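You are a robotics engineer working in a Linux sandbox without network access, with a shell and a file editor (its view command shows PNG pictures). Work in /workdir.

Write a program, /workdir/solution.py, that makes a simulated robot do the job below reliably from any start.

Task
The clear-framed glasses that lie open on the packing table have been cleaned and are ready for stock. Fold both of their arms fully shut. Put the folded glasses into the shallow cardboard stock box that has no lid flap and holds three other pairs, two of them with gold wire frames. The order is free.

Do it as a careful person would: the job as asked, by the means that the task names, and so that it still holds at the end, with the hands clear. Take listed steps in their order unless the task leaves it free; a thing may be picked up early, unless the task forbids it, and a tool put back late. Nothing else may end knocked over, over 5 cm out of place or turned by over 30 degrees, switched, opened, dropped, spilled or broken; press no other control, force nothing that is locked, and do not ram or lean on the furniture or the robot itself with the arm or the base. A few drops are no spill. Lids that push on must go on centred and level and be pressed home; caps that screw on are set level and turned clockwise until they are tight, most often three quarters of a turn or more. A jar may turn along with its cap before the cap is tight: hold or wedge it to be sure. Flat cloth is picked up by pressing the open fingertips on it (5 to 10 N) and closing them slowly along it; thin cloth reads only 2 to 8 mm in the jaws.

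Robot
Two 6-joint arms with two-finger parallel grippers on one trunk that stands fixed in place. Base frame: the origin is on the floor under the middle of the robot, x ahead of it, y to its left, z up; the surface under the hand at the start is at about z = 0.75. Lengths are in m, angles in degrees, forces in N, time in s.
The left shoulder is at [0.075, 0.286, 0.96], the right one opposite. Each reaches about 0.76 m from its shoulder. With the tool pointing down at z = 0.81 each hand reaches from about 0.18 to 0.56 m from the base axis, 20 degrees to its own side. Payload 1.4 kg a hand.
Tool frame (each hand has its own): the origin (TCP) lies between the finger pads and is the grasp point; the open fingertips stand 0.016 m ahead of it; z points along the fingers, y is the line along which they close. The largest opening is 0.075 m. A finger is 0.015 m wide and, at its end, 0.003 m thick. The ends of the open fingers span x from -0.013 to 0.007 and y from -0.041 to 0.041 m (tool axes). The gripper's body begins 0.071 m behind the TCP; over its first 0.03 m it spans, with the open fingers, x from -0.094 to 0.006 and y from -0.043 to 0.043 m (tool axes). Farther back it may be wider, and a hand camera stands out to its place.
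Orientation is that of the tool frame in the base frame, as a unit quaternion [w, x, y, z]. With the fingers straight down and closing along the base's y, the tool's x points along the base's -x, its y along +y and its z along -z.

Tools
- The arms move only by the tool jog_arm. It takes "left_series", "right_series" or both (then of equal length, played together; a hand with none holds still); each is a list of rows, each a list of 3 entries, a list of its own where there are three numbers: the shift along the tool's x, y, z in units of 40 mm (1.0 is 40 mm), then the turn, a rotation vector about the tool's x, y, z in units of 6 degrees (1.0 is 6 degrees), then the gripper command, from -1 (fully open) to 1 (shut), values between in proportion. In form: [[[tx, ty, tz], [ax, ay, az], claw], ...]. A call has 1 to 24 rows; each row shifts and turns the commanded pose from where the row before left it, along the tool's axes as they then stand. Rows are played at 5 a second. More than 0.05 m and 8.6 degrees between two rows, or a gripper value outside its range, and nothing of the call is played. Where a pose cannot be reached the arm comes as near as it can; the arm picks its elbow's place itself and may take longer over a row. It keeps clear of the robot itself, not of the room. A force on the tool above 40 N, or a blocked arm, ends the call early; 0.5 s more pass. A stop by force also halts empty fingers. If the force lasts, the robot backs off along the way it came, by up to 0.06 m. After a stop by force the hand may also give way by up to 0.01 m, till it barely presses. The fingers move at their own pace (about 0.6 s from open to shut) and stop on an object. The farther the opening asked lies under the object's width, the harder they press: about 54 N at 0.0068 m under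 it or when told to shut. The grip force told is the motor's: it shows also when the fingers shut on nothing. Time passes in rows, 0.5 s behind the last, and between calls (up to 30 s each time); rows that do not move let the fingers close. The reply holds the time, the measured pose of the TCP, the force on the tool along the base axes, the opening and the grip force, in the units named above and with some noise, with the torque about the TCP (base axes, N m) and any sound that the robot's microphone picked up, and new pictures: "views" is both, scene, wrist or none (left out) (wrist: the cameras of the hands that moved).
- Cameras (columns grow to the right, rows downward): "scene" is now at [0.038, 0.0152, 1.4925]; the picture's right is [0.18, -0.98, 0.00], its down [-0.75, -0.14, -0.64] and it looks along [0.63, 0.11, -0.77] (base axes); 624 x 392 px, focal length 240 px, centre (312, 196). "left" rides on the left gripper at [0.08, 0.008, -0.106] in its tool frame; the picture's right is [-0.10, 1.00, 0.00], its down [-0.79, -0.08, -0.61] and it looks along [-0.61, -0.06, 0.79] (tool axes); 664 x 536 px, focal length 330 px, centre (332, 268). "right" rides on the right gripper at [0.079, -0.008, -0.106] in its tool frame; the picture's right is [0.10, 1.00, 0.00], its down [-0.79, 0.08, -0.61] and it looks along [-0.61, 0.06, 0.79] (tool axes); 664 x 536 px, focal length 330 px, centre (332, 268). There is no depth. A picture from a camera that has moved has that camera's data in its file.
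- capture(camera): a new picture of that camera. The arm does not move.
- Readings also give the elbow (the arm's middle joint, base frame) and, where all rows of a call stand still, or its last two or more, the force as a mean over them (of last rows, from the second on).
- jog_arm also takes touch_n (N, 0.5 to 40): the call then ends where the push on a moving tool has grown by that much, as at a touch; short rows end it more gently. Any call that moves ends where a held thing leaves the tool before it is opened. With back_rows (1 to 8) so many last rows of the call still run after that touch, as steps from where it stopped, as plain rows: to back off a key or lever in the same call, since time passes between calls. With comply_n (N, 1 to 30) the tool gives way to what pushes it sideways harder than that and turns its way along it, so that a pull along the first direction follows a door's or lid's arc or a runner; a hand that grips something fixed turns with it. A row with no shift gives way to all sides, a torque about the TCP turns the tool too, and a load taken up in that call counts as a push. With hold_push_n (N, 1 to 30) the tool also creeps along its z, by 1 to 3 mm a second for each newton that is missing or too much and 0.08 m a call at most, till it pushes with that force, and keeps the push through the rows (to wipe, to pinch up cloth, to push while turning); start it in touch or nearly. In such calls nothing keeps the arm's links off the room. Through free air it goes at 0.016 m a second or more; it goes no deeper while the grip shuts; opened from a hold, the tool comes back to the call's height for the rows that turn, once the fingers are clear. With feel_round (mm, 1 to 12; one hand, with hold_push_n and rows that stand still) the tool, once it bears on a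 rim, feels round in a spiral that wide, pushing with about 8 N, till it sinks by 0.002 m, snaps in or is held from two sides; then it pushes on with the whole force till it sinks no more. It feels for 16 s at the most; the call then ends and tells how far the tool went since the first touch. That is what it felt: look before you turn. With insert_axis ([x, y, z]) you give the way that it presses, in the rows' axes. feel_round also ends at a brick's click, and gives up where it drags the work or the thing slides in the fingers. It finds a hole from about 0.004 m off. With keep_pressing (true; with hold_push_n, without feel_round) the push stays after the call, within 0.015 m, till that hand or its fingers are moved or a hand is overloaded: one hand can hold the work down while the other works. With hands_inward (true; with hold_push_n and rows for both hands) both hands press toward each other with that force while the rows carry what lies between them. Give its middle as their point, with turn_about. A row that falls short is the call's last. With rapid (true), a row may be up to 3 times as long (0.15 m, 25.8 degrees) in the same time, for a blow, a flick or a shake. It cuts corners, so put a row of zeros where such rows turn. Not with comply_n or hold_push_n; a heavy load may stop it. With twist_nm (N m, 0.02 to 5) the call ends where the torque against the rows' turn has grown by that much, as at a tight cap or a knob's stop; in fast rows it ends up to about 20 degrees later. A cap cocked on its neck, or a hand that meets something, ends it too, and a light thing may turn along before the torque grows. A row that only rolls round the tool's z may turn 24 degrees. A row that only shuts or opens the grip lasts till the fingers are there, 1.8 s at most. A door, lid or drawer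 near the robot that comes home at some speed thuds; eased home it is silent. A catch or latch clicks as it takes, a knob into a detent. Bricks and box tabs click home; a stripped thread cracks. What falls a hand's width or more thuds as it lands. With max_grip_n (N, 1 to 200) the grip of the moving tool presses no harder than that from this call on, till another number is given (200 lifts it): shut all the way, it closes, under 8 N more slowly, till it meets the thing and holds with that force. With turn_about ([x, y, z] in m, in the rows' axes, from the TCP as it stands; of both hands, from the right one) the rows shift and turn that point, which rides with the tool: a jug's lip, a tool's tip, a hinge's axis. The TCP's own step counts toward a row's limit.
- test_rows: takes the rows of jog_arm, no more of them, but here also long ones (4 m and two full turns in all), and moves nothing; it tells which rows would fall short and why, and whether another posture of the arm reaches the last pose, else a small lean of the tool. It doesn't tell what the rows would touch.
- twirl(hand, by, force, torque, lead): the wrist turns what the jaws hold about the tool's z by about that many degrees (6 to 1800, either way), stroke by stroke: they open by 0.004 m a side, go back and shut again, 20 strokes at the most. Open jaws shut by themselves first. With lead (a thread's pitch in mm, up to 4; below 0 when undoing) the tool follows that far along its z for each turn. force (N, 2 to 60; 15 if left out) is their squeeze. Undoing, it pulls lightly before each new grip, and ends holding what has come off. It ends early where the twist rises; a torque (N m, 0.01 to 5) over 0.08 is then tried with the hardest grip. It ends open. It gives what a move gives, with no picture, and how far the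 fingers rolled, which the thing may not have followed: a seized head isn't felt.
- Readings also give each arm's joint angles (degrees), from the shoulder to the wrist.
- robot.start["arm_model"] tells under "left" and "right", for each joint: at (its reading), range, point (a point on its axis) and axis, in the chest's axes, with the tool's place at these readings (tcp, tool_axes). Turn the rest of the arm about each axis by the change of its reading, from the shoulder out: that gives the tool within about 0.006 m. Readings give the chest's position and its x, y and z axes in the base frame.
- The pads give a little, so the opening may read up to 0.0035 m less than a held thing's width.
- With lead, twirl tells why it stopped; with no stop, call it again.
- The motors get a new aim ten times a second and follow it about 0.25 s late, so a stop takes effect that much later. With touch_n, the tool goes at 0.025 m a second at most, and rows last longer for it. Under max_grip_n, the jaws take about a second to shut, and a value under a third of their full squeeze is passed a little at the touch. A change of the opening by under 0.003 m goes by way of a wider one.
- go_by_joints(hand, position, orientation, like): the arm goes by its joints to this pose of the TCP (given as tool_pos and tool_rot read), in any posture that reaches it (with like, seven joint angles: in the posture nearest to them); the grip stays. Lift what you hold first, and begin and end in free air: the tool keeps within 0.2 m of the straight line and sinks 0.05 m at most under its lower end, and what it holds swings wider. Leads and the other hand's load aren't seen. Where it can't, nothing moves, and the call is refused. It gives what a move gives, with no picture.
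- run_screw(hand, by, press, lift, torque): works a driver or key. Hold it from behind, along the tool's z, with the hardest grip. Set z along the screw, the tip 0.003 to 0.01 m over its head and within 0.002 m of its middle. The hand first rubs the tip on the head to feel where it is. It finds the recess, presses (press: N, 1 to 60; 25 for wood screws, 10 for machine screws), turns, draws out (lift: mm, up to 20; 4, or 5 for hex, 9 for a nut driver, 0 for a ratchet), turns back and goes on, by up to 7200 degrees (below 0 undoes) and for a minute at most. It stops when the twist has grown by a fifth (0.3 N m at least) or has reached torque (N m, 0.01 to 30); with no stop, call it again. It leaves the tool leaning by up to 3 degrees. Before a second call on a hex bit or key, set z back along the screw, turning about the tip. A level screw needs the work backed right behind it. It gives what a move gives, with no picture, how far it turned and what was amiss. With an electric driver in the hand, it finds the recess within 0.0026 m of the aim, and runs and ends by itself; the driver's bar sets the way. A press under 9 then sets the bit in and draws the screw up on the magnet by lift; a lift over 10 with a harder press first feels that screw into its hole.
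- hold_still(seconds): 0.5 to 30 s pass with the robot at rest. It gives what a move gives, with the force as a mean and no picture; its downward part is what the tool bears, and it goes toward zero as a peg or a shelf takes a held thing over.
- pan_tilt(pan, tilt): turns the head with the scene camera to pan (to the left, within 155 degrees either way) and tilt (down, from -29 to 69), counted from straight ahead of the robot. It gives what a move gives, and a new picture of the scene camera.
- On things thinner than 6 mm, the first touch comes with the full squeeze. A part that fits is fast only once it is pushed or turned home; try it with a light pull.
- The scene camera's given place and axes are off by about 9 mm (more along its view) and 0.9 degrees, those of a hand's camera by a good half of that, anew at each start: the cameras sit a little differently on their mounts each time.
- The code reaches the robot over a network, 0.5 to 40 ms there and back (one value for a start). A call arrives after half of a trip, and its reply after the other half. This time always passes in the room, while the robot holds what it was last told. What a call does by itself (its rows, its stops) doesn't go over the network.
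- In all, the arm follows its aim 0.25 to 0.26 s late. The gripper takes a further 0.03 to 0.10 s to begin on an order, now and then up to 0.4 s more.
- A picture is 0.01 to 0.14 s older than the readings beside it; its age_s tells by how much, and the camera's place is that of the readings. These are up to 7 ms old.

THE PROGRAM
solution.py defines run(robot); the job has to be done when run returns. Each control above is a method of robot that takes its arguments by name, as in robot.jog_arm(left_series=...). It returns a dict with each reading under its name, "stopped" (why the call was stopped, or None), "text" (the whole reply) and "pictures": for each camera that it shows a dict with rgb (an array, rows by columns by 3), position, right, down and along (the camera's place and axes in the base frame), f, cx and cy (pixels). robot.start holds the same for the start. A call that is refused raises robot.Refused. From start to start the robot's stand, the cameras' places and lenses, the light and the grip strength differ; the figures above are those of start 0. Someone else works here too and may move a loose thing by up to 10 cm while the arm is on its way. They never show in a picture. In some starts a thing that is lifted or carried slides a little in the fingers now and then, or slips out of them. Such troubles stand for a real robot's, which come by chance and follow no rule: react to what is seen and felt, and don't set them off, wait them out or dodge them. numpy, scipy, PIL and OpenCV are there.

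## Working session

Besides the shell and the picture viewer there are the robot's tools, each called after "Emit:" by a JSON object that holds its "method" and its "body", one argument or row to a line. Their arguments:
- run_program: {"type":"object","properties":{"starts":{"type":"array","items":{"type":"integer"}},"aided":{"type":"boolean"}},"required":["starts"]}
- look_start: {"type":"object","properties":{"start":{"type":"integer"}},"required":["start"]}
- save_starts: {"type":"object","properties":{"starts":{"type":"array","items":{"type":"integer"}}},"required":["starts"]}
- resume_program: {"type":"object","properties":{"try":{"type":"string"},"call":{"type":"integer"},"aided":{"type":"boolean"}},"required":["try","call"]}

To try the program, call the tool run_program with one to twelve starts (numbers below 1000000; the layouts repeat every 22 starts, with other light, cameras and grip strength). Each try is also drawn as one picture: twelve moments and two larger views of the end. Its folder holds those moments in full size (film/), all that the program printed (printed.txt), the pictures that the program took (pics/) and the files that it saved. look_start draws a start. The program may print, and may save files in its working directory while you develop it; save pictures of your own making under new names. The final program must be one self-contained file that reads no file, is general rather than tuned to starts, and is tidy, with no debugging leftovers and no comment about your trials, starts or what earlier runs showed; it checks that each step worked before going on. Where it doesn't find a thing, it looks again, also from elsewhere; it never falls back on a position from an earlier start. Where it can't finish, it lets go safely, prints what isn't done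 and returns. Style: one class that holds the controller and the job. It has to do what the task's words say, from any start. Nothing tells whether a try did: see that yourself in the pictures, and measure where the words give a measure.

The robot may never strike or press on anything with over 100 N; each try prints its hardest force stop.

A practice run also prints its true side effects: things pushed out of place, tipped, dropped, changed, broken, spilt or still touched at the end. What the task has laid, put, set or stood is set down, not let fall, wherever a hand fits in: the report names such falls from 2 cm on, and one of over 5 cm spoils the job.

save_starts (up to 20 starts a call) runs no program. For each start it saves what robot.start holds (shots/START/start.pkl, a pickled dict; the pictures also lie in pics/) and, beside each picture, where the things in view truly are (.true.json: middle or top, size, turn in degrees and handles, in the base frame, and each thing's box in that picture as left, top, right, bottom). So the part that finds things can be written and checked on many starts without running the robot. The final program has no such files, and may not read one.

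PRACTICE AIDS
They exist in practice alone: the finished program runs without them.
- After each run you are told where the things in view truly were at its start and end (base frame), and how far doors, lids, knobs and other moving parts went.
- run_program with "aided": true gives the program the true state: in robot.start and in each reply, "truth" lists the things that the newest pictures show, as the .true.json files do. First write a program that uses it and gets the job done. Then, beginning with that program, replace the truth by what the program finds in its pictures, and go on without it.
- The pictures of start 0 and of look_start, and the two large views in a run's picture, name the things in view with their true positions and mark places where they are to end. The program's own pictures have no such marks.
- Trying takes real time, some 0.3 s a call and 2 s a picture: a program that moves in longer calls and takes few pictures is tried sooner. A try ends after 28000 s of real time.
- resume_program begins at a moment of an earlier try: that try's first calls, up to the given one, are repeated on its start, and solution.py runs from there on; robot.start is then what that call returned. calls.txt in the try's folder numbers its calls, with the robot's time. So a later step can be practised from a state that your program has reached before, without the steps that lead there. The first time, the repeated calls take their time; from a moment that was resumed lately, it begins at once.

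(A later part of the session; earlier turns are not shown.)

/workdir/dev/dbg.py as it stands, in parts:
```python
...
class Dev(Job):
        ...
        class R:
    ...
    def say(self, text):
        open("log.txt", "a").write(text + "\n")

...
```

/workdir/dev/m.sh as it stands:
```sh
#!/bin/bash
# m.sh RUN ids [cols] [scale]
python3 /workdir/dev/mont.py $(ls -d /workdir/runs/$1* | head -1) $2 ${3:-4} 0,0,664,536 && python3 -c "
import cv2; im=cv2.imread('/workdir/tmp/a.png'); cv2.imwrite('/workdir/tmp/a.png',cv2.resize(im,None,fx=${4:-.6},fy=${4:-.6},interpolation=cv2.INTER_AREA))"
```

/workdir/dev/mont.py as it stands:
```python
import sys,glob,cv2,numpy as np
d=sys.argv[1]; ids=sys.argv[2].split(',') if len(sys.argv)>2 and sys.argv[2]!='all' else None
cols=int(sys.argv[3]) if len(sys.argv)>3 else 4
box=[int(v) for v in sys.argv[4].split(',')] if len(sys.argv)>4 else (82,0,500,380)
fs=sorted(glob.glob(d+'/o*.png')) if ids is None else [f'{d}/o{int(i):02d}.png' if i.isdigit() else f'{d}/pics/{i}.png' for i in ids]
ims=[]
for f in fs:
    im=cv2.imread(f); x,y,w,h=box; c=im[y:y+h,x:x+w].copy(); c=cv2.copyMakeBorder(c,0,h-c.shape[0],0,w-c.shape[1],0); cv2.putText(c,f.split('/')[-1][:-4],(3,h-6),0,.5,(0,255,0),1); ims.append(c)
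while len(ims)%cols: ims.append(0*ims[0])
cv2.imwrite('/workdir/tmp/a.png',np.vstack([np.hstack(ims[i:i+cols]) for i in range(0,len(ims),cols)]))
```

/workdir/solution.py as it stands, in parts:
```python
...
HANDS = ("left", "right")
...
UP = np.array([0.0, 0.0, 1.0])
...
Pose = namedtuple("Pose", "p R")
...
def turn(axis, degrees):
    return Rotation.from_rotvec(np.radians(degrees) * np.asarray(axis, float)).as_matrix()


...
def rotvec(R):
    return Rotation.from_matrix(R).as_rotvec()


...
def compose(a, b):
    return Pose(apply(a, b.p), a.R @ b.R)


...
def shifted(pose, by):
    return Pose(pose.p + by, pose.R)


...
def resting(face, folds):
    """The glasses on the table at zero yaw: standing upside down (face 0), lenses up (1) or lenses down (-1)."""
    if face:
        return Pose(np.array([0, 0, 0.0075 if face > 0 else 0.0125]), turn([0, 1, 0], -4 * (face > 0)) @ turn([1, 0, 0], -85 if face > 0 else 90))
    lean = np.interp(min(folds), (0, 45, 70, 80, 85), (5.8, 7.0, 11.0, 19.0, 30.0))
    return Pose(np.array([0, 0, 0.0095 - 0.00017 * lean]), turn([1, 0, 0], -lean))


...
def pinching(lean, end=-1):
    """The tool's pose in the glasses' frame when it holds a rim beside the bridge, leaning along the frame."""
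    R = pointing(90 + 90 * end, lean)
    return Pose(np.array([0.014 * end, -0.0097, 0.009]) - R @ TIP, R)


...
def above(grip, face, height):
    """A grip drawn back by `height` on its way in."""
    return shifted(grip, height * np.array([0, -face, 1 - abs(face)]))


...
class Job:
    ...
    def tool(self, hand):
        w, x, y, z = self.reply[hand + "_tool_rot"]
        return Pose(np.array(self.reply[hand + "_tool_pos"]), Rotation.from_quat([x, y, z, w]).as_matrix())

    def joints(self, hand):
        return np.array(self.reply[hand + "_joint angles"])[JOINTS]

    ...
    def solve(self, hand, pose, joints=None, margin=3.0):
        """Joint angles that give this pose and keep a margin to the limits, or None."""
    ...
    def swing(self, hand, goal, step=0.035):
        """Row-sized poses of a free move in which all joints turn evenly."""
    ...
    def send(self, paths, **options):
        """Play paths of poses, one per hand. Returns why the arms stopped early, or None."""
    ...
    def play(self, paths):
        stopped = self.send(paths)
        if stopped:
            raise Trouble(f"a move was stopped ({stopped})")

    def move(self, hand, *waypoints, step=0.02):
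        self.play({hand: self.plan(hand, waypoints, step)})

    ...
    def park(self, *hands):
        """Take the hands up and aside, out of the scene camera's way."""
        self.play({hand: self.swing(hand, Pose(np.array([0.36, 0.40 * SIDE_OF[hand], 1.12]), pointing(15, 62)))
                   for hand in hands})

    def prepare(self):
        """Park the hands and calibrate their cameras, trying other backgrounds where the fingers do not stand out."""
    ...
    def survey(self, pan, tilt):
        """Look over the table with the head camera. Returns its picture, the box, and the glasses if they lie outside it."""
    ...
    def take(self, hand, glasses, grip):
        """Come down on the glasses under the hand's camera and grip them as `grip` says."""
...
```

Emit:
{"method": "run_program", "body": {
  "starts": [0,1],
  "aided": true
}}

```text
start 0: the program ran to its end; ended at 148 s after 138 calls; force stops 0; side effects: clear glasses was dropped, not set down; clear glasses was let fall 11 cm into its place; picture: runs/014_start0/film.png
truly, at the start (base frame, m): right temple arm middle [0.559, -0.068, 0.758], turned to 0.5 degrees (shut 88.0, open 0.0); left temple arm middle [0.477, -0.164, 0.757], turned to 4.0 degrees (shut 85.0, open 0.0); clear glasses middle [0.568, -0.16, 0.773], turned -129.0 degrees; left stock box top [0.694, 0.086, 0.753], turned -135.0 degrees; gold wire glasses middle [0.636, 0.144, 0.766], turned -133.0 degrees
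truly, at the end (base frame, m): right temple arm middle [0.545, -0.286, 0.758], turned to 87.6 degrees (shut 88.0, open 0.0); left temple arm middle [0.537, -0.291, 0.752], turned to 85.0 degrees (shut 85.0, open 0.0); clear glasses middle [0.536, -0.281, 0.763], turned -152.0 degrees; left stock box top [0.694, 0.086, 0.753], turned -135.0 degrees; clear plastic bag middle [0.458, -0.55, 0.758], its own corners [[0.398, -0.455, 0.76], [0.348, -0.532, 0.762], [0.523, -0.647, 0.753], [0.573, -0.57, 0.759]], 100% lying open; clear plastic bag middle [0.477, -0.529, 0.753], its own corners [[0.426, -0.429, 0.755], [0.369, -0.5, 0.751], [0.532, -0.633, 0.751], [0.589, -0.561, 0.755]], 100% lying open; clear plastic bag middle [0.461, -0.551, 0.755], its own corners [[0.386, -0.467, 0.754], [0.351, -0.551, 0.764], [0.54, -0.637, 0.753], [0.578, -0.553, 0.759]], 100% lying open; clear plastic bag middle [0.483, -0.578, 0.761], its own corners [[0.399, -0.505, 0.761], [0.372, -0.592, 0.765], [0.571, -0.655, 0.761], [0.599, -0.567, 0.762]], 100% lying open; black mailer pile middle [0.364, -0.64, 0.758], turned -142.0 degrees
truly, parts that move: right temple arm turns from 88 (shut) to 0 (open) degrees: 0.5 at the start, 0.2 to 87.7 on the way, 87.6 at the end; left temple arm turns from 85 (shut) to 0 (open) degrees: 4 at the start, 4 to 85 on the way, 85 at the end; corner tab turns from 0 (shut) to 90 (open) degrees: 0 at the start, 0 to 0 on the way, 0 at the end; corner tab turns from 0 (shut) to 90 (open) degrees: 5 at the start, 0 to 5 on the way, 0 at the end; box near end wall turns from 0 (shut) to 90 (open) degrees: 3 at the start, 3 to 3 on the way, 3 at the end; box front wall turns from 0 (shut) to 90 (open) degrees: 0 at the start, 0 to 0 on the way, 0 at the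 end; box front wall turns from 0 (shut) to 90 (open) degrees: -0 at the start, -0 to -0 on the way, -0 at the end; box near end wall turns from 0 (shut) to 90 (open) degrees: 0 at the start, 0 to 0 on the way, 0 at the end
Traceback (most recent call last):
  File "solution.py", line 850, in run
    try: go(j)
         ~~^^^
  File "solution.py", line 861, in go
    j.stow(s, box)
    ~~~~~~^^^^^^^^
  File "solution.py", line 769, in stow
    raise Trouble("the left hand cannot bring the glasses from where they lie to the box")
<run_path>.Trouble: the left hand cannot bring the glasses from where they lie to the box

start 1: the program ran to its end; ended at 31 s after 21 calls; force stops 0; side effects: none; picture: runs/014_start1/film.png
truly, at the start (base frame, m): right temple arm middle [0.559, 0.003, 0.758], turned to 0.5 degrees (shut 88.0, open 0.0); left temple arm middle [0.477, -0.093, 0.757], turned to 4.0 degrees (shut 85.0, open 0.0); clear glasses middle [0.568, -0.089, 0.773], turned -130.0 degrees; left stock box top [0.694, 0.156, 0.753], turned -135.0 degrees; clear plastic bag middle [0.477, -0.458, 0.753], its own corners [[0.426, -0.358, 0.755], [0.368, -0.429, 0.751], [0.531, -0.562, 0.751], [0.589, -0.491, 0.755]], 100% lying open
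truly, at the end (base frame, m): right temple arm middle [0.559, 0.003, 0.758], turned to 0.5 degrees (shut 88.0, open 0.0); left temple arm middle [0.477, -0.093, 0.757], turned to 4.0 degrees (shut 85.0, open 0.0); clear glasses middle [0.568, -0.089, 0.773], turned -130.0 degrees; left stock box top [0.694, 0.156, 0.753], turned -135.0 degrees; corner tab middle [0.783, -0.052, 0.804], turned to 0.0 degrees (shut 0.0, open 90.0); corner tab middle [0.785, -0.051, 0.807], turned to 5.0 degrees (shut 0.0, open 90.0); cutting mat middle [0.668, -0.335, 0.751], turned -135.0 degrees; box near end wall middle [0.82, -0.022, 0.803], turned to 0.0 degrees (shut 0.0, open 90.0); box near end wall middle [0.822, -0.021, 0.806], turned to 3.0 degrees (shut 0.0, open 90.0); brown oval glasses middle [0.735, 0.115, 0.766], turned -135.0 degrees; box front wall middle [0.843, -0.129, 0.804], turned to 0.0 degrees (shut 0.0, open 90.0); box front wall middle [0.844, -0.128, 0.806], turned to -0.0 degrees (shut 0.0, open 90.0); right temple arm middle [0.745, 0.113, 0.761], turned to 87.6 degrees (shut 88.0, open 0.0); left stock box middle [0.694, 0.156, 0.779], turned -135.0 degrees; gold pilot sunglasses middle [0.686, 0.165, 0.766], turned -137.0 degrees; black lens cloth middle [0.62, -0.411, 0.754], its own corners [[0.607, -0.321, 0.752], [0.628, -0.398, 0.753], [0.624, -0.494, 0.769], [0.628, -0.417, 0.753]], 73% lying open
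truly, parts that move: right temple arm turns from 88 (shut) to 0 (open) degrees: 0.5 at the start, 0.5 to 0.5 on the way, 0.5 at the end; left temple arm turns from 85 (shut) to 0 (open) degrees: 4 at the start, 4 to 4 on the way, 4 at the end; right temple arm turns from 88 (shut) to 0 (open) degrees: 0.5 at the start, 0.5 to 0.5 on the way, 0.5 at the end; corner tab turns from 0 (shut) to 90 (open) degrees: 0 at the start, 0 to 0 on the way, 0 at the end; corner tab turns from 0 (shut) to 90 (open) degrees: 5 at the start, 0 to 5 on the way, 5 at the end; box near end wall turns from 0 (shut) to 90 (open) degrees: 3 at the start, 3 to 3 on the way, 3 at the end; box front wall turns from 0 (shut) to 90 (open) degrees: 0 at the start, 0 to 0 on the way, 0 at the end; box front wall turns from 0 (shut) to 90 (open) degrees: -0 at the start, -0 to -0 on the way, -0 at the end
un
    try: go(j)
         ~~^^^
  File "solution.py", line 857, in go
    j.take("right", s, pinching(15))
    ~~~~~~^^^^^^^^^^^^^^^^^^^^^^^^^^
  File "solution.py", line 669, in take
    self.guide(hand, compose(glasses.pose, above(grip, face, height)))
    ~~~~~~~~~~^^^^^^^^^^^^^^^^^^^^^^^^^^^^^^^^^^^^^^^^^^^^^^^^^^^^^^^^
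  File "solution.py", line 841, in guide
    try: super().guide(hand, *w, **k)
         ~~~~~~~~~~~~~^^^^^^^^^^^^^^^
  File "solution.py", line 522, in guide
    raise Trouble(f"something holds the {hand} hand back")
<run_path>.Trouble: something holds the right hand back
```

```bash
cd /workdir && cat runs/014_start0/log.txt | cut -c1-230; echo; cat runs/014_start1/log.txt | cut -c1-230
```

```text
[1] calib left True [ 0.0826  0.0078 -0.1062]
[2] calib right True [ 0.0854 -0.0014 -0.0989]
[3] scene box p[0.7166 0.075  0.7509] yaw -48.8 z[-0.04  0.01  1.  ] sup 0.92 | [[0.694, 0.086, 0.753]]
[3] t10.5 scene p[ 0.5856 -0.1777  0.757 ] yaw 52.4 z[-0.1   0.01  0.99] folds[ 4.5 -1.4] sup[1. 1. 1.] 103 | G[0.568, -0.16, 0.773] y-129.0 t84 l=4.0 r=0.5
[3] t10.5 scene p[ 0.5774 -0.081   0.7557] yaw 140.0 z[-0.35 -0.37  0.86] folds[88.  88.7] sup[0.32 0.92 0.96] 22 | G[0.568, -0.16, 0.773] y-129.0 t84 l=4.0 r=0.5
[3] t10.5 scene p[ 0.493  -0.1854  0.7598] yaw -47.5 z[0.73 0.68 0.06] folds[88.  81.9] sup[0.45 0.75 0.75] 27 | G[0.568, -0.16, 0.773] y-129.0 t84 l=4.0 r=0.5
[3] t10.5 scene p[ 0.5934 -0.1734  0.7607] yaw 49.6 z[ 0.76 -0.65 -0.01] folds[82.3 90.9] sup[0.63 0.67 0.75] 47 | G[0.568, -0.16, 0.773] y-129.0 t84 l=4.0 r=0.5
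spot [ 0.4622 -0.0752  0.75  ]
[4] t23.1 right p[ 0.5638 -0.1616  0.7597] yaw 51.8 z[-0.04  0.09  1.  ] folds[5. 0.] sup[1.   0.96 0.96] 95 | G[0.568, -0.16, 0.773] y-129.0 t84 l=4.0 r=0.5
    right p[ 0.5584 -0.1735  0.8406] err[ 0.4  0.4 -0. ] [ 0.5 -0.6  0.3] lead[-0.  2. -6.] F[-0.9, 0.2, 0.2] w0.0301 g0.1 
[5] t26.5 right p[ 0.565  -0.1596  0.7587] yaw 51.6 z[-0.04  0.07  1.  ] folds[4.2 1.2] sup[1.   0.96 1.  ] 84 | G[0.568, -0.16, 0.773] y-129.0 t84 l=4.0 r=0.5
    right p[ 0.5598 -0.175   0.8064] err[-0.5  0.7 -0.1] [-0.3 -0.6  0.2] lead[-3.  0. -7.] F[-0.3, 0.7, 2.5] w0.0301 g0.1 
[6] t29.6 right p[ 0.5661 -0.1603  0.7566] yaw 51.6 z[-0.04  0.06  1.  ] folds[4.3 0.6] sup[1. 1. 1.] 78 | G[0.568, -0.16, 0.773] y-129.0 t84 l=4.0 r=0.5
    right p[ 0.5624 -0.1773  0.7874] err[0.6 0.7 1.1] [ 0.2 -0.6 -0. ] lead[-2. -1. -7.] F[-4.1, -1.4, 2.9] w0.0301 g0.0 
[7] t32.0 right p[ 0.5666 -0.1591  0.7541] yaw 52.0 z[-0.04  0.04  1.  ] folds[4.2 0.6] sup[1. 1. 1.] 73 | G[0.568, -0.16, 0.773] y-129.0 t84 l=4.0 r=0.5
    right p[ 0.5623 -0.177   0.7795] err[-0.5  0.5 -0. ] [-0.  -0.7  0.1] lead[-3. -1. -8.] F[6.7, 1.4, 0.8] w0.0301 g0.1 
   jaws right p[ 0.5615 -0.1779  0.7765] err[1.3 0.6 4.8] [-0.2 -0.6 -0.1] lead[0. 0. 0.] F[-3.5, 0.2, 0.8] w0.0038 g19.6 
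[8] t36.1 right p[ 0.5632 -0.1617  0.7596] yaw 54.0 z[-0.04  0.06  1.  ] folds[6.8 0.5] sup[1. 1. 1.] 53 | G[0.567, -0.159, 0.773] y-126.0 t86 l=6.5 r=0.2
    right p[ 0.5625 -0.1776  0.7909] err[0.9 0.3 0.4] [-0.   0.6  0. ] lead[ 2. -0.  4.] F[5.8, 2.1, 0.0] w0.0038 g18.7 
[9] t40.3 right p[ 0.5614 -0.1646  0.7777] yaw 54.4 z[-0.02  0.1   1.  ] folds[ 8.1 -1.7] sup[1. 1. 1.] 54 | G[0.567, -0.159, 0.786] y-126.0 t86 l=6.5 r=0.2
    right p[ 0.4613 -0.0902  0.7838] err[-1.8  0.7 -0. ] [-0.7  0.6 -0.1] lead[1. 4. 6.] F[-1.3, -0.7, -0.2] w0.0038 g19.4 
[10] t48.8 right p[ 0.4614 -0.0699  0.7705] yaw 47.4 z[ 0.13 -0.13  0.98] folds[ 7.9 -1.5] sup[1.   1.   0.95] 54 | G[0.469, -0.072, 0.782] y-134.0 t100 l=6.5 r=0.2
[11] t50.0 right p[ 0.461  -0.0704  0.7713] yaw 47.5 z[ 0.13 -0.13  0.98] folds[ 8.1 -1.9] sup[1.   1.   0.95] 52 | G[0.469, -0.072, 0.782] y-134.0 t100 l=6.5 r=0.2
[12] t54.4 left p[ 0.4631 -0.0696  0.7734] yaw 45.8 z[ 0.14 -0.14  0.98] folds[8.2 1.2] sup[1. 0. 1.] 51 | G[0.469, -0.072, 0.782] y-134.0 t100 l=6.5 r=0.2
    left p[0.4834 0.0511 0.8379] err[-0.   0.7 -0.8] [-0.1 -0.8  0.3] lead[-0. -2. -4.] F[-5.6, 2.5, 1.4] w0.0 g41.3 
[13] t57.8 left p[ 0.4615 -0.0716  0.7746] yaw 46.1 z[ 0.14 -0.15  0.98] folds[8.2 0.7] sup[1. 0. 1.] 46 | G[0.469, -0.072, 0.782] y-134.0 t100 l=6.5 r=0.2
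    left p[0.4757 0.0544 0.7967] err[ 0.7 -0.4 -0.2] [-0.3 -0.4  0.1] lead[-3. -1. -6.] F[0.6, 1.2, 3.0] w0.0 g41.7 
[14] t61.1 left p[ 0.4621 -0.07    0.7748] yaw 45.7 z[ 0.14 -0.15  0.98] folds[8.2 1.7] sup[1. 0. 1.] 51 | G[0.469, -0.072, 0.782] y-134.0 t100 l=6.5 r=0.2
    left p[ 0.4344 -0.0021  0.7921] err[ 0.2 -0.4 -1.2] [ 0.3  0.2 -0.1] lead[ 2. -3. -2.] F[-2.5, 1.6, 2.1] w0.0 g42.2 
[15] t67.2 right p[ 0.4623 -0.0697  0.771 ] yaw 46.6 z[ 0.12 -0.13  0.98] folds[ 7.1 40.6] sup[1.   1.   0.95] 56 | G[0.469, -0.072, 0.783] y-134.0 t100 l=6.5 r=39.8
    left p[ 0.4389 -0.0368  0.7864] err[-0.5  0.6 -0.9] [-0.  -0.3 -0.2] lead[-0. -3. -5.] F[-2.5, 2.4, 1.5] w0.0 g41.4 
[16] t70.5 right p[ 0.4626 -0.0667  0.768 ] yaw 46.6 z[ 0.14 -0.16  0.98] folds[ 6.  67.5] sup[1. 1. 1.] 50 | G[0.469, -0.072, 0.783] y-134.0 t100 l=6.5 r=67.3
    left p[ 0.4508 -0.0546  0.7823] err[ 0.8  0.1 -1. ] [ 0.  -0.4 -0.2] lead[ 0. -3. -4.] F[-3.6, 3.8, 2.2] w0.0 g41.4 
[17] t72.9 right p[ 0.4643 -0.0635  0.7628] yaw 44.9 z[ 0.17 -0.17  0.97] folds[ 3.1 84.1] sup[0.96 1.   1.  ] 46 | G[0.469, -0.072, 0.783] y-134.0 t100 l=6.5 r=84.2
    left p[ 0.4544 -0.0594  0.7808] err[-0.6  0.6 -1. ] [ 0.3 -0.2 -0.3] lead[ 0. -4. -2.] F[-3.0, 3.2, 1.7] w0.0 g41.5 
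[18] t75.6 right p[ 0.4657 -0.0615  0.7589] yaw 43.8 z[ 0.19 -0.19  0.96] folds[ 0.9 88.1] sup[0.64 1.   0.77] 32 | G[0.469, -0.072, 0.783] y-134.0 t100 l=6.5 r=87.7
[19] t78.7 right p[ 0.4652 -0.0625  0.7615] yaw 44.7 z[ 0.16 -0.18  0.97] folds[ 2.7 88.2] sup[0.87 1.   0.85] 42 | G[0.469, -0.072, 0.783] y-134.0 t100 l=6.5 r=87.7
[20] t80.0 right p[ 0.4654 -0.0627  0.7616] yaw 44.9 z[ 0.16 -0.17  0.97] folds[ 3.1 87.9] sup[1.   1.   0.85] 46 | G[0.469, -0.072, 0.783] y-134.0 t100 l=6.5 r=87.7
[21] t86.6 left p[ 0.4631 -0.0673  0.7713] yaw 46.3 z[ 0.11 -0.14  0.98] folds[ 7.3 89.2] sup[0.71 1.   1.  ] 54 | G[0.469, -0.072, 0.783] y-134.0 t100 l=6.5 r=87.7
    left p[ 0.3446 -0.0874  0.8309] err[ 0.6 -0.4 -1. ] [ 0.4  0.5 -0.1] lead[ 1. -5. -2.] F[-1.2, 4.1, 2.1] w0.0 g41.4 
[22] t89.9 left p[ 0.4629 -0.0668  0.7716] yaw 47.4 z[ 0.1  -0.14  0.98] folds[ 8.3 89.5] sup[0.77 1.   1.  ] 50 | G[0.469, -0.072, 0.783] y-134.0 t100 l=6.5 r=87.7
    left p[ 0.3391 -0.0826  0.7869] err[ 0.1 -0.2 -0.2] [-0.2  0.1 -0.4] lead[-2.  1. -5.] F[-0.2, 1.9, 3.6] w0.0 g41.2 
[23] t93.2 left p[ 0.4618 -0.0657  0.7706] yaw 48.9 z[ 0.1  -0.13  0.99] folds[ 9.7 90.7] sup[0.88 1.   1.  ] 48 | G[0.469, -0.072, 0.783] y-134.0 t100 l=6.5 r=87.7
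    left p[ 0.3907 -0.0432  0.7868] err[0.2 0.3 1.4] [0.6 0.2 0.1] lead[ 4. -3.  5.] F[-3.2, 1.8, -0.5] w0.0 g40.9 
[24] t98.4 right p[ 0.4682 -0.0591  0.7572] yaw 45.5 z[ 0.08 -0.2   0.98] folds[32.3 87. ] sup[1.   1.   0.62] 46 | G[0.469, -0.072, 0.784] y-134.0 t100 l=34.4 r=87.7
    left p[ 0.4357 -0.0484  0.7795] err[-0.6  1.3 -0.4] [1.  0.6 0.1] lead[ 3. -3.  8.] F[-0.5, 0.7, -2.7] w0.0 g41.6 
[25] t105.5 right p[ 0.4702 -0.0568  0.7501] yaw 42.4 z[ 0.08 -0.2   0.98] folds[64.7 84.9] sup[1.   1.   0.79] 52 | G[0.469, -0.071, 0.784] y-134.0 t100 l=69.1 r=87.7
    left p[ 0.449  -0.0577  0.7787] err[ 0.9 -0.5  1. ] [1.5 1.2 0.4] lead[ 7. -7.  8.] F[-2.9, 2.6, 1.6] w0.0 g41.7 
[26] t108.7 right p[ 0.4646 -0.0587  0.7442] yaw 43.1 z[ 0.08 -0.21  0.97] folds[80.9 84.4] sup[0.9  0.95 0.59] 40 | G[0.469, -0.071, 0.784] y-134.0 t100 l=83.8 r=87.7
    left p[ 0.4531 -0.062   0.7778] err[-0.6  0.1  1.4] [1.5 1.2 0.4] lead[ 6. -7.  7.] F[-6.0, 5.9, 2.8] w0.0 g41.6 
[27] t110.6 right p[ 0.4698 -0.0585  0.7401] yaw 42.3 z[ 0.04 -0.19  0.98] folds[81.6 84. ] sup[0.79 0.94 0.59] 34 | G[0.472, -0.075, 0.784] y-135.0 t99 l=85.0 r=87.7
    left p[ 0.4548 -0.0633  0.7773] err[ 0.2 -0.3  1.1] [1.4 1.  0.3] lead[ 7. -7.  5.] F[-5.7, 7.2, 3.2] w0.0 g41.3 
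[28] t112.6 right p[ 0.4694 -0.0635  0.7445] yaw 42.5 z[ 0.03 -0.19  0.98] folds[82.1 84.5] sup[0.79 0.94 0.56] 33 | G[0.474, -0.076, 0.784] y-135.0 t99 l=85.0 r=87.7
[29] t116.0 right p[ 0.4685 -0.0603  0.7463] yaw 42.4 z[ 0.05 -0.22  0.97] folds[82.  84.7] sup[0.86 0.94 0.56] 33 | G[0.473, -0.074, 0.784] y-135.0 t99 l=85.0 r=87.7
[30] t117.2 right p[ 0.4655 -0.0641  0.75  ] yaw 43.2 z[ 0.04 -0.22  0.98] folds[82.6 85.3] sup[0.9  0.88 0.62] 38 | G[0.473, -0.073, 0.784] y-135.0 t99 l=85.0 r=87.7
[31] t124.5 right p[ 0.4687 -0.0595  0.7474] yaw 42.4 z[ 0.05 -0.24  0.97] folds[82.  84.9] sup[0.85 1.   0.56] 36 | G[0.472, -0.073, 0.784] y-134.0 t99 l=85.0 r=87.7
    right p[ 0.4427 -0.1069  0.8076] err[ 0.8  0.7 -0.7] [-0.2  0.9 -0.3] lead[3. 2. 1.] F[0.5, -0.1, 0.2] w0.0038 g15.6 
[32] t134.3 right p[ 0.4556 -0.0655  0.7779] yaw 118.7 z[-0.75 -0.42  0.52] folds[80.5 84.7] sup[0.86 0.93 0.69] 32 | G[0.439, -0.09, 0.8] y-83.0 t30 l=84.9 r=87.6
    right p[ 0.449  -0.1165  0.7912] err[ 0.   0.2 -0.1] [-0.2  1.2 -0.3] lead[3. 1. 1.] F[-2.1, 0.5, 3.3] w0.004 g14.9 
   jaws right p[ 0.4499 -0.1158  0.7921] err[-2.5 -0.1 -0.6] [-0.1  0.4 -0.1] lead[0. 0. 0.] F[-0.8, -0.1, 4.3] w0.02 g0.4 
[33] scene box p[0.7166 0.0751 0.7509] yaw -48.8 z[-0.04  0.01  1.  ] sup 0.91 | [[0.694, 0.086, 0.753]]
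[33] t148.0 scene p[0.6335 0.2095 0.7567] yaw -63.8 z[0.12 0.04 0.99] folds[ 6.5 25.4] sup[0.2  0.38 0.67] -4 | G[0.536, -0.281, 0.763] y-152.0 t5 l=85.0 r=87.6
[33] t148.0 scene p[ 0.545  -0.3079  0.7536] yaw 2.2 z[-0.01  0.53  0.85] folds[88.  87.4] sup[0.82 0.62 0.54] 42 | G[0.536, -0.281, 0.763] y-152.0 t5 l=85.0 r=87.6
[33] t148.0 scene p[ 0.5587 -0.3165  0.7583] yaw 27.1 z[-0.46  0.89  0.03] folds[83.8 88.4] sup[0.92 0.92 1.  ] 90 | G[0.536, -0.281, 0.763] y-152.0 t5 l=85.0 r=87.6
[33] t148.0 scene p[ 0.5563 -0.3009  0.7623] yaw 25.8 z[ 0.44 -0.9  -0.02] folds[88.  86.8] sup[0.74 0.79 0.83] 67 | G[0.536, -0.281, 0.763] y-152.0 t5 l=85.0 r=87.6
Traceback (most recent call last):
  File "solution.py", line 850, in run
    try: go(j)
         ~~^^^
  File "solution.py", line 861, in go
    j.stow(s, box)
    ~~~~~~^^^^^^^^
  File "solution.py", line 769, in stow
    raise Trouble("the left hand cannot bring the glasses from where they lie to the box")
<run_path>.Trouble: the left hand cannot bring the glasses from where they lie to the box


[1] calib left True [ 0.0705  0.0032 -0.0971]
[2] calib right True [ 0.0863 -0.0089 -0.1147]
[3] scene box p[0.7026 0.1531 0.754 ] yaw -45.1 z[-0.03  0.01  1.  ] sup 0.99 | [[0.694, 0.156, 0.753]]
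[3] t10.9 scene p[ 0.5795 -0.0957  0.7593] yaw 51.4 z[-0.09  0.05  0.99] folds[4.  0.3] sup[1. 1. 1.] 103 | G[0.568, -0.089, 0.773] y-130.0 t84 l=4.0 r=0.5
[3] t10.9 scene p[ 0.5885 -0.1025  0.7555] yaw 44.7 z[-0.41  0.3   0.86] folds[ 4.3 -1.9] sup[0.63 0.88 1.  ] 56 | G[0.568, -0.089, 0.773] y-130.0 t84 l=4.0 r=0.5
[3] t10.9 scene p[ 0.4904 -0.1048  0.7581] yaw -47.2 z[0.73 0.68 0.08] folds[83.9 83.3] sup[0.34 0.75 0.71] 20 | G[0.568, -0.089, 0.773] y-130.0 t84 l=4.0 r=0.5
[3] t10.9 scene p[ 0.5787 -0.0157  0.7615] yaw -34.6 z[-0.57 -0.82  0.01] folds[82.6 85. ] sup[0.38 0.83 0.71] 16 | G[0.568, -0.089, 0.773] y-130.0 t84 l=4.0 r=0.5
spot [ 0.4814 -0.0535  0.75  ]
[4] t24.4 right p[ 0.5697 -0.084   0.7602] yaw 50.0 z[-0.09  0.09  0.99] folds[ 4.9 -0.4] sup[1. 1. 1.] 97 | G[0.568, -0.089, 0.773] y-130.0 t84 l=4.0 r=0.5
    right p[ 0.554  -0.0982  0.8227] err[ -5.2  -2.3 -18. ] [-0.5  1.4 -0.1] lead[-3. -0. -9.] F[8.6, 3.4, -0.7] w0.0304 g0.1 
Traceback (most recent call last):
  File "solution.py", line 850, in run
    try: go(j)
         ~~^^^
  File "solution.py", line 857, in go
    j.take("right", s, pinching(15))
    ~~~~~~^^^^^^^^^^^^^^^^^^^^^^^^^^
  File "solution.py", line 669, in take
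    self.guide(hand, compose(glasses.pose, above(grip, face, height)))
    ~~~~~~~~~~^^^^^^^^^^^^^^^^^^^^^^^^^^^^^^^^^^^^^^^^^^^^^^^^^^^^^^^^
  File "solution.py", line 841, in guide
    try: super().guide(hand, *w, **k)
         ~~~~~~~~~~~~~^^^^^^^^^^^^^^^
  File "solution.py", line 522, in guide
    raise Trouble(f"something holds the {hand} hand back")
<run_path>.Trouble: something holds the right hand back
```

View /workdir/runs/014_start0/film.png

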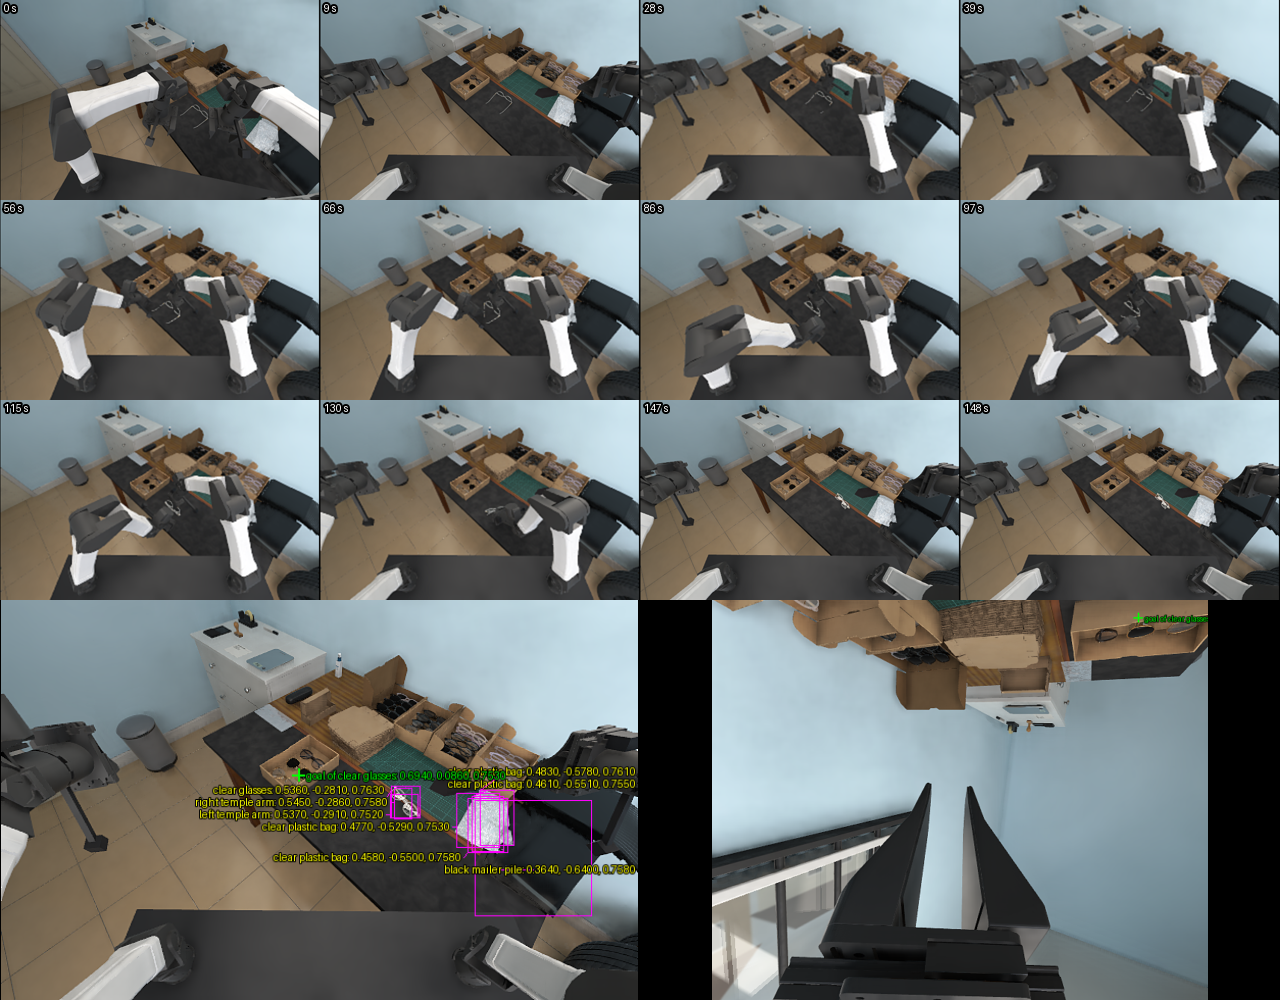

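```bash
cd /workdir && ls runs/014_start0 runs/014_start0/film runs/014_start0/pics | head -120; tail -22 runs/014_start0/calls.txt | cut -c1-200; dev/m.sh 014_start0 9,17,18,27,31,32 3 .7
```

```text
runs/014_start0:
calls.txt
film
film.png
log.txt
o03.png
o04.png
o05.png
o06.png
o07.png
o08.png
o09.png
o10.png
o11.png
o12.png
o13.png
o14.png
o15.png
o16.png
o17.png
o18.png
o19.png
o20.png
o21.png
o22.png
o23.png
o24.png
o25.png
o26.png
o27.png
o28.png
o29.png
o30.png
o31.png
o32.png
o33.png
pics
printed.txt
solution.py
v01.pkl
v02.pkl
v03.pkl
v04.pkl
v05.pkl
v06.pkl
v07.pkl
v08.pkl
v09.pkl
v10.pkl
v11.pkl
v12.pkl
v13.pkl
v14.pkl
v15.pkl
v16.pkl
v17.pkl
v18.pkl
v19.pkl
v20.pkl
v21.pkl
v22.pkl
v23.pkl
v24.pkl
v25.pkl
v26.pkl
v27.pkl
v28.pkl
v29.pkl
v30.pkl
v31.pkl
v32.pkl
v33.pkl

runs/014_start0/film:
00_0s.png
01_9s.png
02_28s.png
03_39s.png
04_56s.png
05_66s.png
06_86s.png
07_97s.png
08_115s.png
09_130s.png
10_147s.png
11_148s.png

runs/014_start0/pics:
000_left.json
000_left.png
000_right.json
000_right.png
000_scene.json
000_scene.png
005_left.json
005_left.png
008_right.json
008_right.png
010_scene.json
010_scene.png
012_scene.json
012_scene.png
016_right.json
016_right.png
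020_right.json
020_right.png
025_right.json
025_right.png
028_right.json
028_right.png
033_right.json
033_right.png
040_right.json
040_right.png
047_right.json
047_right.png
050_right.json
050_right.png
053_left.json
053_left.png
117 117.2 s hold_still
118 117.3 s capture
119 118.6 s jog_arm
120 123.5 s jog_arm
121 124.5 s hold_still
122 124.6 s capture
123 130.1 s jog_arm
124 131.1 s jog_arm
125 131.8 s jog_arm
126 132.5 s jog_arm
127 133.2 s jog_arm
128 134.3 s hold_still
129 134.3 s capture
130 135.7 s jog_arm
131 136.4 s jog_arm
132 137.3 s jog_arm
133 139.7 s jog_arm
134 145.0 s jog_arm
135 145.9 s jog_arm
136 147.0 s pan_tilt
137 148.0 s hold_still
138 148.0 s capture
```

View /workdir/tmp/a.png

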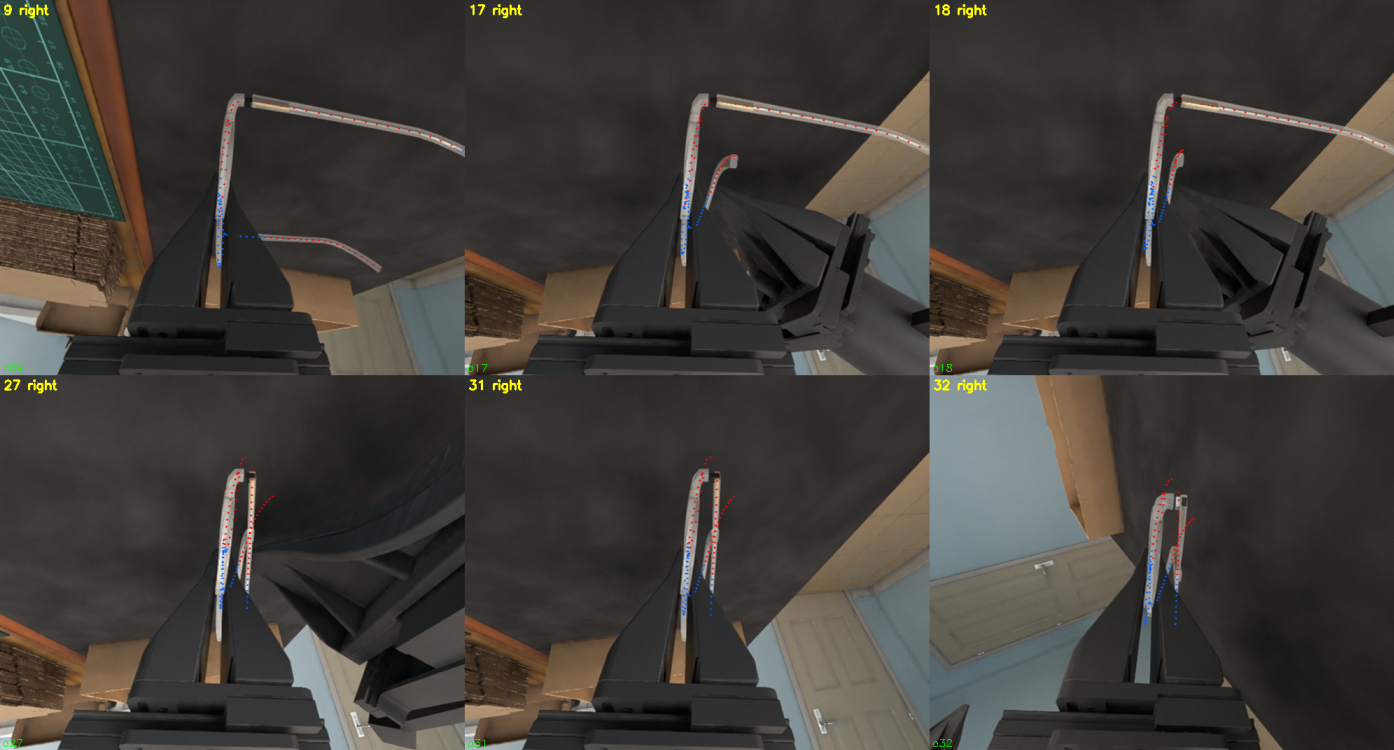

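```bash
cd /workdir
cat runs/014_start1/calls.txt | tail -12
cat >> dev/dbg.py <<'E'


def _move(self, hand, *w, **k):
    try: Job.move(self, hand, *w, **k)
    finally:
        t = self.tool(hand)
        open("moves.txt", "a").write(f"n{self.n} t{self.reply['t']} {hand} aim{self.aim[hand].p} tool{t.p} d{(1e3*(t.p-self.aim[hand].p)).round(1)} rot{np.degrees(rotvec(t.R@self.aim[hand].R.T)).round(1)} F{self.reply[hand+'_force']} q{self.joints(hand)}\n")
Dev.move = _move
E
cat > dev/e9.py <<'E'

def go(j):
    j.prepare()
    cam, box, s = j.survey(0, 54)
    j.take("right", s, pinching(15))
E
cat src/*.py dev/dbg.py dev/e9.py > solution.py
```

```text
10 10.9 s hold_still
11 10.9 s capture
12 23.4 s jog_arm
13 24.4 s hold_still
14 24.5 s capture
15 26.0 s jog_arm
16 26.9 s jog_arm
17 27.7 s jog_arm
18 28.5 s jog_arm
19 29.3 s jog_arm
20 30.0 s jog_arm
21 30.7 s jog_arm
```

Emit:
{"method": "run_program", "body": {
  "starts": [1]
}}

```text
start 1: the program crashed; ended at 0 s after 0 calls; force stops 0; side effects: none; picture: runs/015_start1/film.png
truly, at the start (base frame, m): right temple arm middle [0.559, 0.003, 0.758], turned to 0.5 degrees (shut 88.0, open 0.0); left temple arm middle [0.477, -0.093, 0.757], turned to 4.0 degrees (shut 85.0, open 0.0); clear glasses middle [0.568, -0.089, 0.773], turned -130.0 degrees; left stock box top [0.694, 0.156, 0.753], turned -135.0 degrees; clear plastic bag middle [0.477, -0.458, 0.753], its own corners [[0.426, -0.358, 0.755], [0.368, -0.429, 0.751], [0.531, -0.562, 0.751], [0.589, -0.491, 0.755]], 100% lying open
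truly, at the end (base frame, m): right temple arm middle [0.559, 0.003, 0.758], turned to 0.5 degrees (shut 88.0, open 0.0); left temple arm middle [0.477, -0.093, 0.757], turned to 4.0 degrees (shut 85.0, open 0.0); clear glasses middle [0.568, -0.089, 0.773], turned -130.0 degrees; left stock box top [0.694, 0.156, 0.753], turned -135.0 degrees; clear plastic bag middle [0.477, -0.458, 0.753], its own corners [[0.426, -0.358, 0.755], [0.368, -0.429, 0.751], [0.531, -0.562, 0.751], [0.589, -0.491, 0.755]], 100% lying open
truly, parts that move: right temple arm turns from 88 (shut) to 0 (open) degrees: 0.5 at the start, 0.5 to 0.5 on the way, 0.5 at the end; left temple arm turns from 85 (shut) to 0 (open) degrees: 4 at the start, 4 to 4 on the way, 4 at the end
Traceback (most recent call last):
KeyError: 'run'
```

```bash
cd /workdir && cat >> dev/dbg.py <<'E'


def run(robot):
    j = Dev(robot)
    try: go(j)
    except Exception: j.say(traceback.format_exc()); print(traceback.format_exc()[-300:])
E
cat src/*.py dev/dbg.py dev/e9.py > solution.py; python3 -c "import runpy;print(runpy.run_path('solution.py')['run'])"
```

```text
<function run at 0x7ff5484fcd60>
```

Emit:
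{"method": "run_program", "body": {
  "starts": [1],
  "aided": true
}}

```text
start 1: the program ran to its end; ended at 31 s after 21 calls; force stops 0; side effects: none; picture: runs/016_start1/film.png
truly, at the start (base frame, m): right temple arm middle [0.559, 0.003, 0.758], turned to 0.5 degrees (shut 88.0, open 0.0); left temple arm middle [0.477, -0.093, 0.757], turned to 4.0 degrees (shut 85.0, open 0.0); clear glasses middle [0.568, -0.089, 0.773], turned -130.0 degrees; left stock box top [0.694, 0.156, 0.753], turned -135.0 degrees; clear plastic bag middle [0.477, -0.458, 0.753], its own corners [[0.426, -0.358, 0.755], [0.368, -0.429, 0.751], [0.531, -0.562, 0.751], [0.589, -0.491, 0.755]], 100% lying open
truly, at the end (base frame, m): right temple arm middle [0.559, 0.003, 0.758], turned to 0.5 degrees (shut 88.0, open 0.0); left temple arm middle [0.477, -0.093, 0.757], turned to 4.0 degrees (shut 85.0, open 0.0); clear glasses middle [0.568, -0.089, 0.773], turned -130.0 degrees; left stock box top [0.694, 0.156, 0.753], turned -135.0 degrees; corner tab middle [0.783, -0.052, 0.804], turned to 0.0 degrees (shut 0.0, open 90.0); corner tab middle [0.785, -0.051, 0.807], turned to 5.0 degrees (shut 0.0, open 90.0); cutting mat middle [0.668, -0.335, 0.751], turned -135.0 degrees; box near end wall middle [0.82, -0.022, 0.803], turned to 0.0 degrees (shut 0.0, open 90.0); box near end wall middle [0.822, -0.021, 0.806], turned to 3.0 degrees (shut 0.0, open 90.0); brown oval glasses middle [0.735, 0.115, 0.766], turned -135.0 degrees; box front wall middle [0.843, -0.129, 0.804], turned to 0.0 degrees (shut 0.0, open 90.0); box front wall middle [0.844, -0.128, 0.806], turned to -0.0 degrees (shut 0.0, open 90.0); right temple arm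 middle [0.745, 0.113, 0.761], turned to 87.6 degrees (shut 88.0, open 0.0); left stock box middle [0.694, 0.156, 0.779], turned -135.0 degrees; gold pilot sunglasses middle [0.686, 0.165, 0.766], turned -137.0 degrees; black lens cloth middle [0.62, -0.411, 0.754], its own corners [[0.607, -0.321, 0.752], [0.628, -0.398, 0.753], [0.624, -0.494, 0.769], [0.628, -0.417, 0.753]], 73% lying open
truly, parts that move: right temple arm turns from 88 (shut) to 0 (open) degrees: 0.5 at the start, 0.5 to 0.5 on the way, 0.5 at the end; left temple arm turns from 85 (shut) to 0 (open) degrees: 4 at the start, 4 to 4 on the way, 4 at the end; right temple arm turns from 88 (shut) to 0 (open) degrees: 0.5 at the start, 0.5 to 0.5 on the way, 0.5 at the end; corner tab turns from 0 (shut) to 90 (open) degrees: 0 at the start, 0 to 0 on the way, 0 at the end; corner tab turns from 0 (shut) to 90 (open) degrees: 5 at the start, 0 to 5 on the way, 5 at the end; box near end wall turns from 0 (shut) to 90 (open) degrees: 3 at the start, 3 to 3 on the way, 3 at the end; box front wall turns from 0 (shut) to 90 (open) degrees: 0 at the start, 0 to 0 on the way, 0 at the end; box front wall turns from 0 (shut) to 90 (open) degrees: -0 at the start, -0 to -0 on the way, -0 at the end
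^^^^^^^^^^^^^^^^^^^^^^^^^^
  File "solution.py", line 841, in guide
    try: super().guide(hand, *w, **k)
         ~~~~~~~~~~~~~^^^^^^^^^^^^^^^
  File "solution.py", line 522, in guide
    raise Trouble(f"something holds the {hand} hand back")
<run_path>.Trouble: something holds the right hand back
```

```bash
cd /workdir && cat runs/016_start1/moves.txt | cut -c1-250
```

```text
n4 t26.2 right aim[ 0.5608 -0.1021  0.8513] tool[ 0.5601 -0.1048  0.8432] d[-0.7 -2.7 -8.1] rot[0.1 1.  0.2] F[10.4, 2.8, 0.0] q[ 23.   64.2  37.2  63.2  88.3 -28.2]
n4 t27.2 right aim[ 0.56   -0.0937  0.8492] tool[ 0.5632 -0.0949  0.8586] d[ 3.2 -1.2  9.4] rot[ 0.7 -0.7  0.3] F[-7.1, -3.8, 0.5] q[ 24.2  65.1  32.1  65.8  89.7 -26.7]
n4 t27.9 right aim[ 0.5561 -0.0952  0.8317] tool[ 0.5528 -0.099   0.82  ] d[ -3.3  -3.8 -11.7] rot[-0.4  1.6  0.2] F[14.1, 6.3, -0.4] q[ 24.2  64.3  42.   59.1  89.7 -26.7]
n4 t28.9 right aim[ 0.5626 -0.0926  0.8528] tool[ 0.5661 -0.0931  0.8585] d[ 3.5 -0.5  5.7] rot[ 0.8 -0.8  0.3] F[-2.0, -1.5, 0.3] q[ 24.2  67.6  27.1  68.1  89.7 -26.7]
n4 t29.6 right aim[ 0.5558 -0.0959  0.8354] tool[ 0.5532 -0.0989  0.8239] d[ -2.6  -3.  -11.5] rot[-0.5  1.7  0.1] F[14.2, 5.2, -0.8] q[ 24.2  64.7  40.6  60.4  89.8 -26.7]
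n4 t30.4 right aim[ 0.5619 -0.0934  0.8526] tool[ 0.5671 -0.0928  0.8646] d[ 5.2  0.6 12. ] rot[ 1.  -1.5  0.2] F[-10.2, -5.6, -0.4] q[ 24.2  66.6  27.9  67.6  89.7 -26.7]
n4 t31.3 right aim[ 0.5541 -0.097   0.829 ] tool[ 0.5531 -0.0987  0.8206] d[-1.  -1.7 -8.4] rot[-0.2  1.1  0.2] F[11.1, 5.0, -1.3] q[ 24.3  63.8  43.1  58.3  89.8 -26.6]
```

```bash
cd /workdir && ls runs; grep -n "right p\[.*err" runs/013_start1/log.txt | head -8 | cut -c1-200
cat > dev/e10.py <<'E'

def go(j):
    j.park(*HANDS)
    h = "right"
    G = Pose(np.array([0.5697, -0.084, 0.76]), turn(UP, 50) @ resting(0, np.zeros(2)).R)
    base = compose(G, above(pinching(15), 0, 0.075))
    j.play({h: j.swing(h, base)})
    def rep(tag):
        q = j.solve(h, j.aim[h], j.joints(h), margin=0)
        j.say(f"{tag:14s} t{j.reply['t']:5.1f} aim{(1e3*(j.aim[h].p-base.p)).round(0)} d{(1e3*(j.tool(h).p-j.aim[h].p)).round(1)} qc{q.round(1)} e{(j.joints(h)-q).round(1)} F{j.reply[h+'_force']}")
    rep("swing")
    j.reply = j.robot.hold_still(seconds=2); rep("hold")
    def go_(d, rows):
        a = j.aim[h]; j.send({h: [shifted(a, np.array(d) * 1e-3 * (k + 1) / rows) for k in range(rows)]}); rep(f"{d}/{rows}")
    go_([0,0,0],1)
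    for _ in range(5): go_([0,0,-3],1)
    for _ in range(5): go_([0,0,3],1)
    for _ in range(3): go_([0,0,-10],1)
    for _ in range(3): go_([0,0,10],1)
    for rows in (1, 3, 10):
        go_([0,0,-30],rows); go_([0,0,30],rows)
    for _ in range(4): go_([2,1,0],1)
    for _ in range(4): go_([-2,-1,0],1)
    for rows in (1, 5):
        go_([-14,-6,0],rows); go_([14,6,0],rows)
    j.reply = j.robot.hold_still(seconds=2); rep("hold")
    go_([0,0,0],5)
E
cat src/*.py dev/dbg.py dev/e10.py > solution.py
```

```text
003_start2
004_start2
005_start0
005_start1
005_start3
006_start2
007_start17
008_start17
009_start0
010_start0
011_start3
012_start3
013_start3
014_start0
014_start1
015_start1
016_start1grep: runs/013_start1/log.txt: No such file or directory
```

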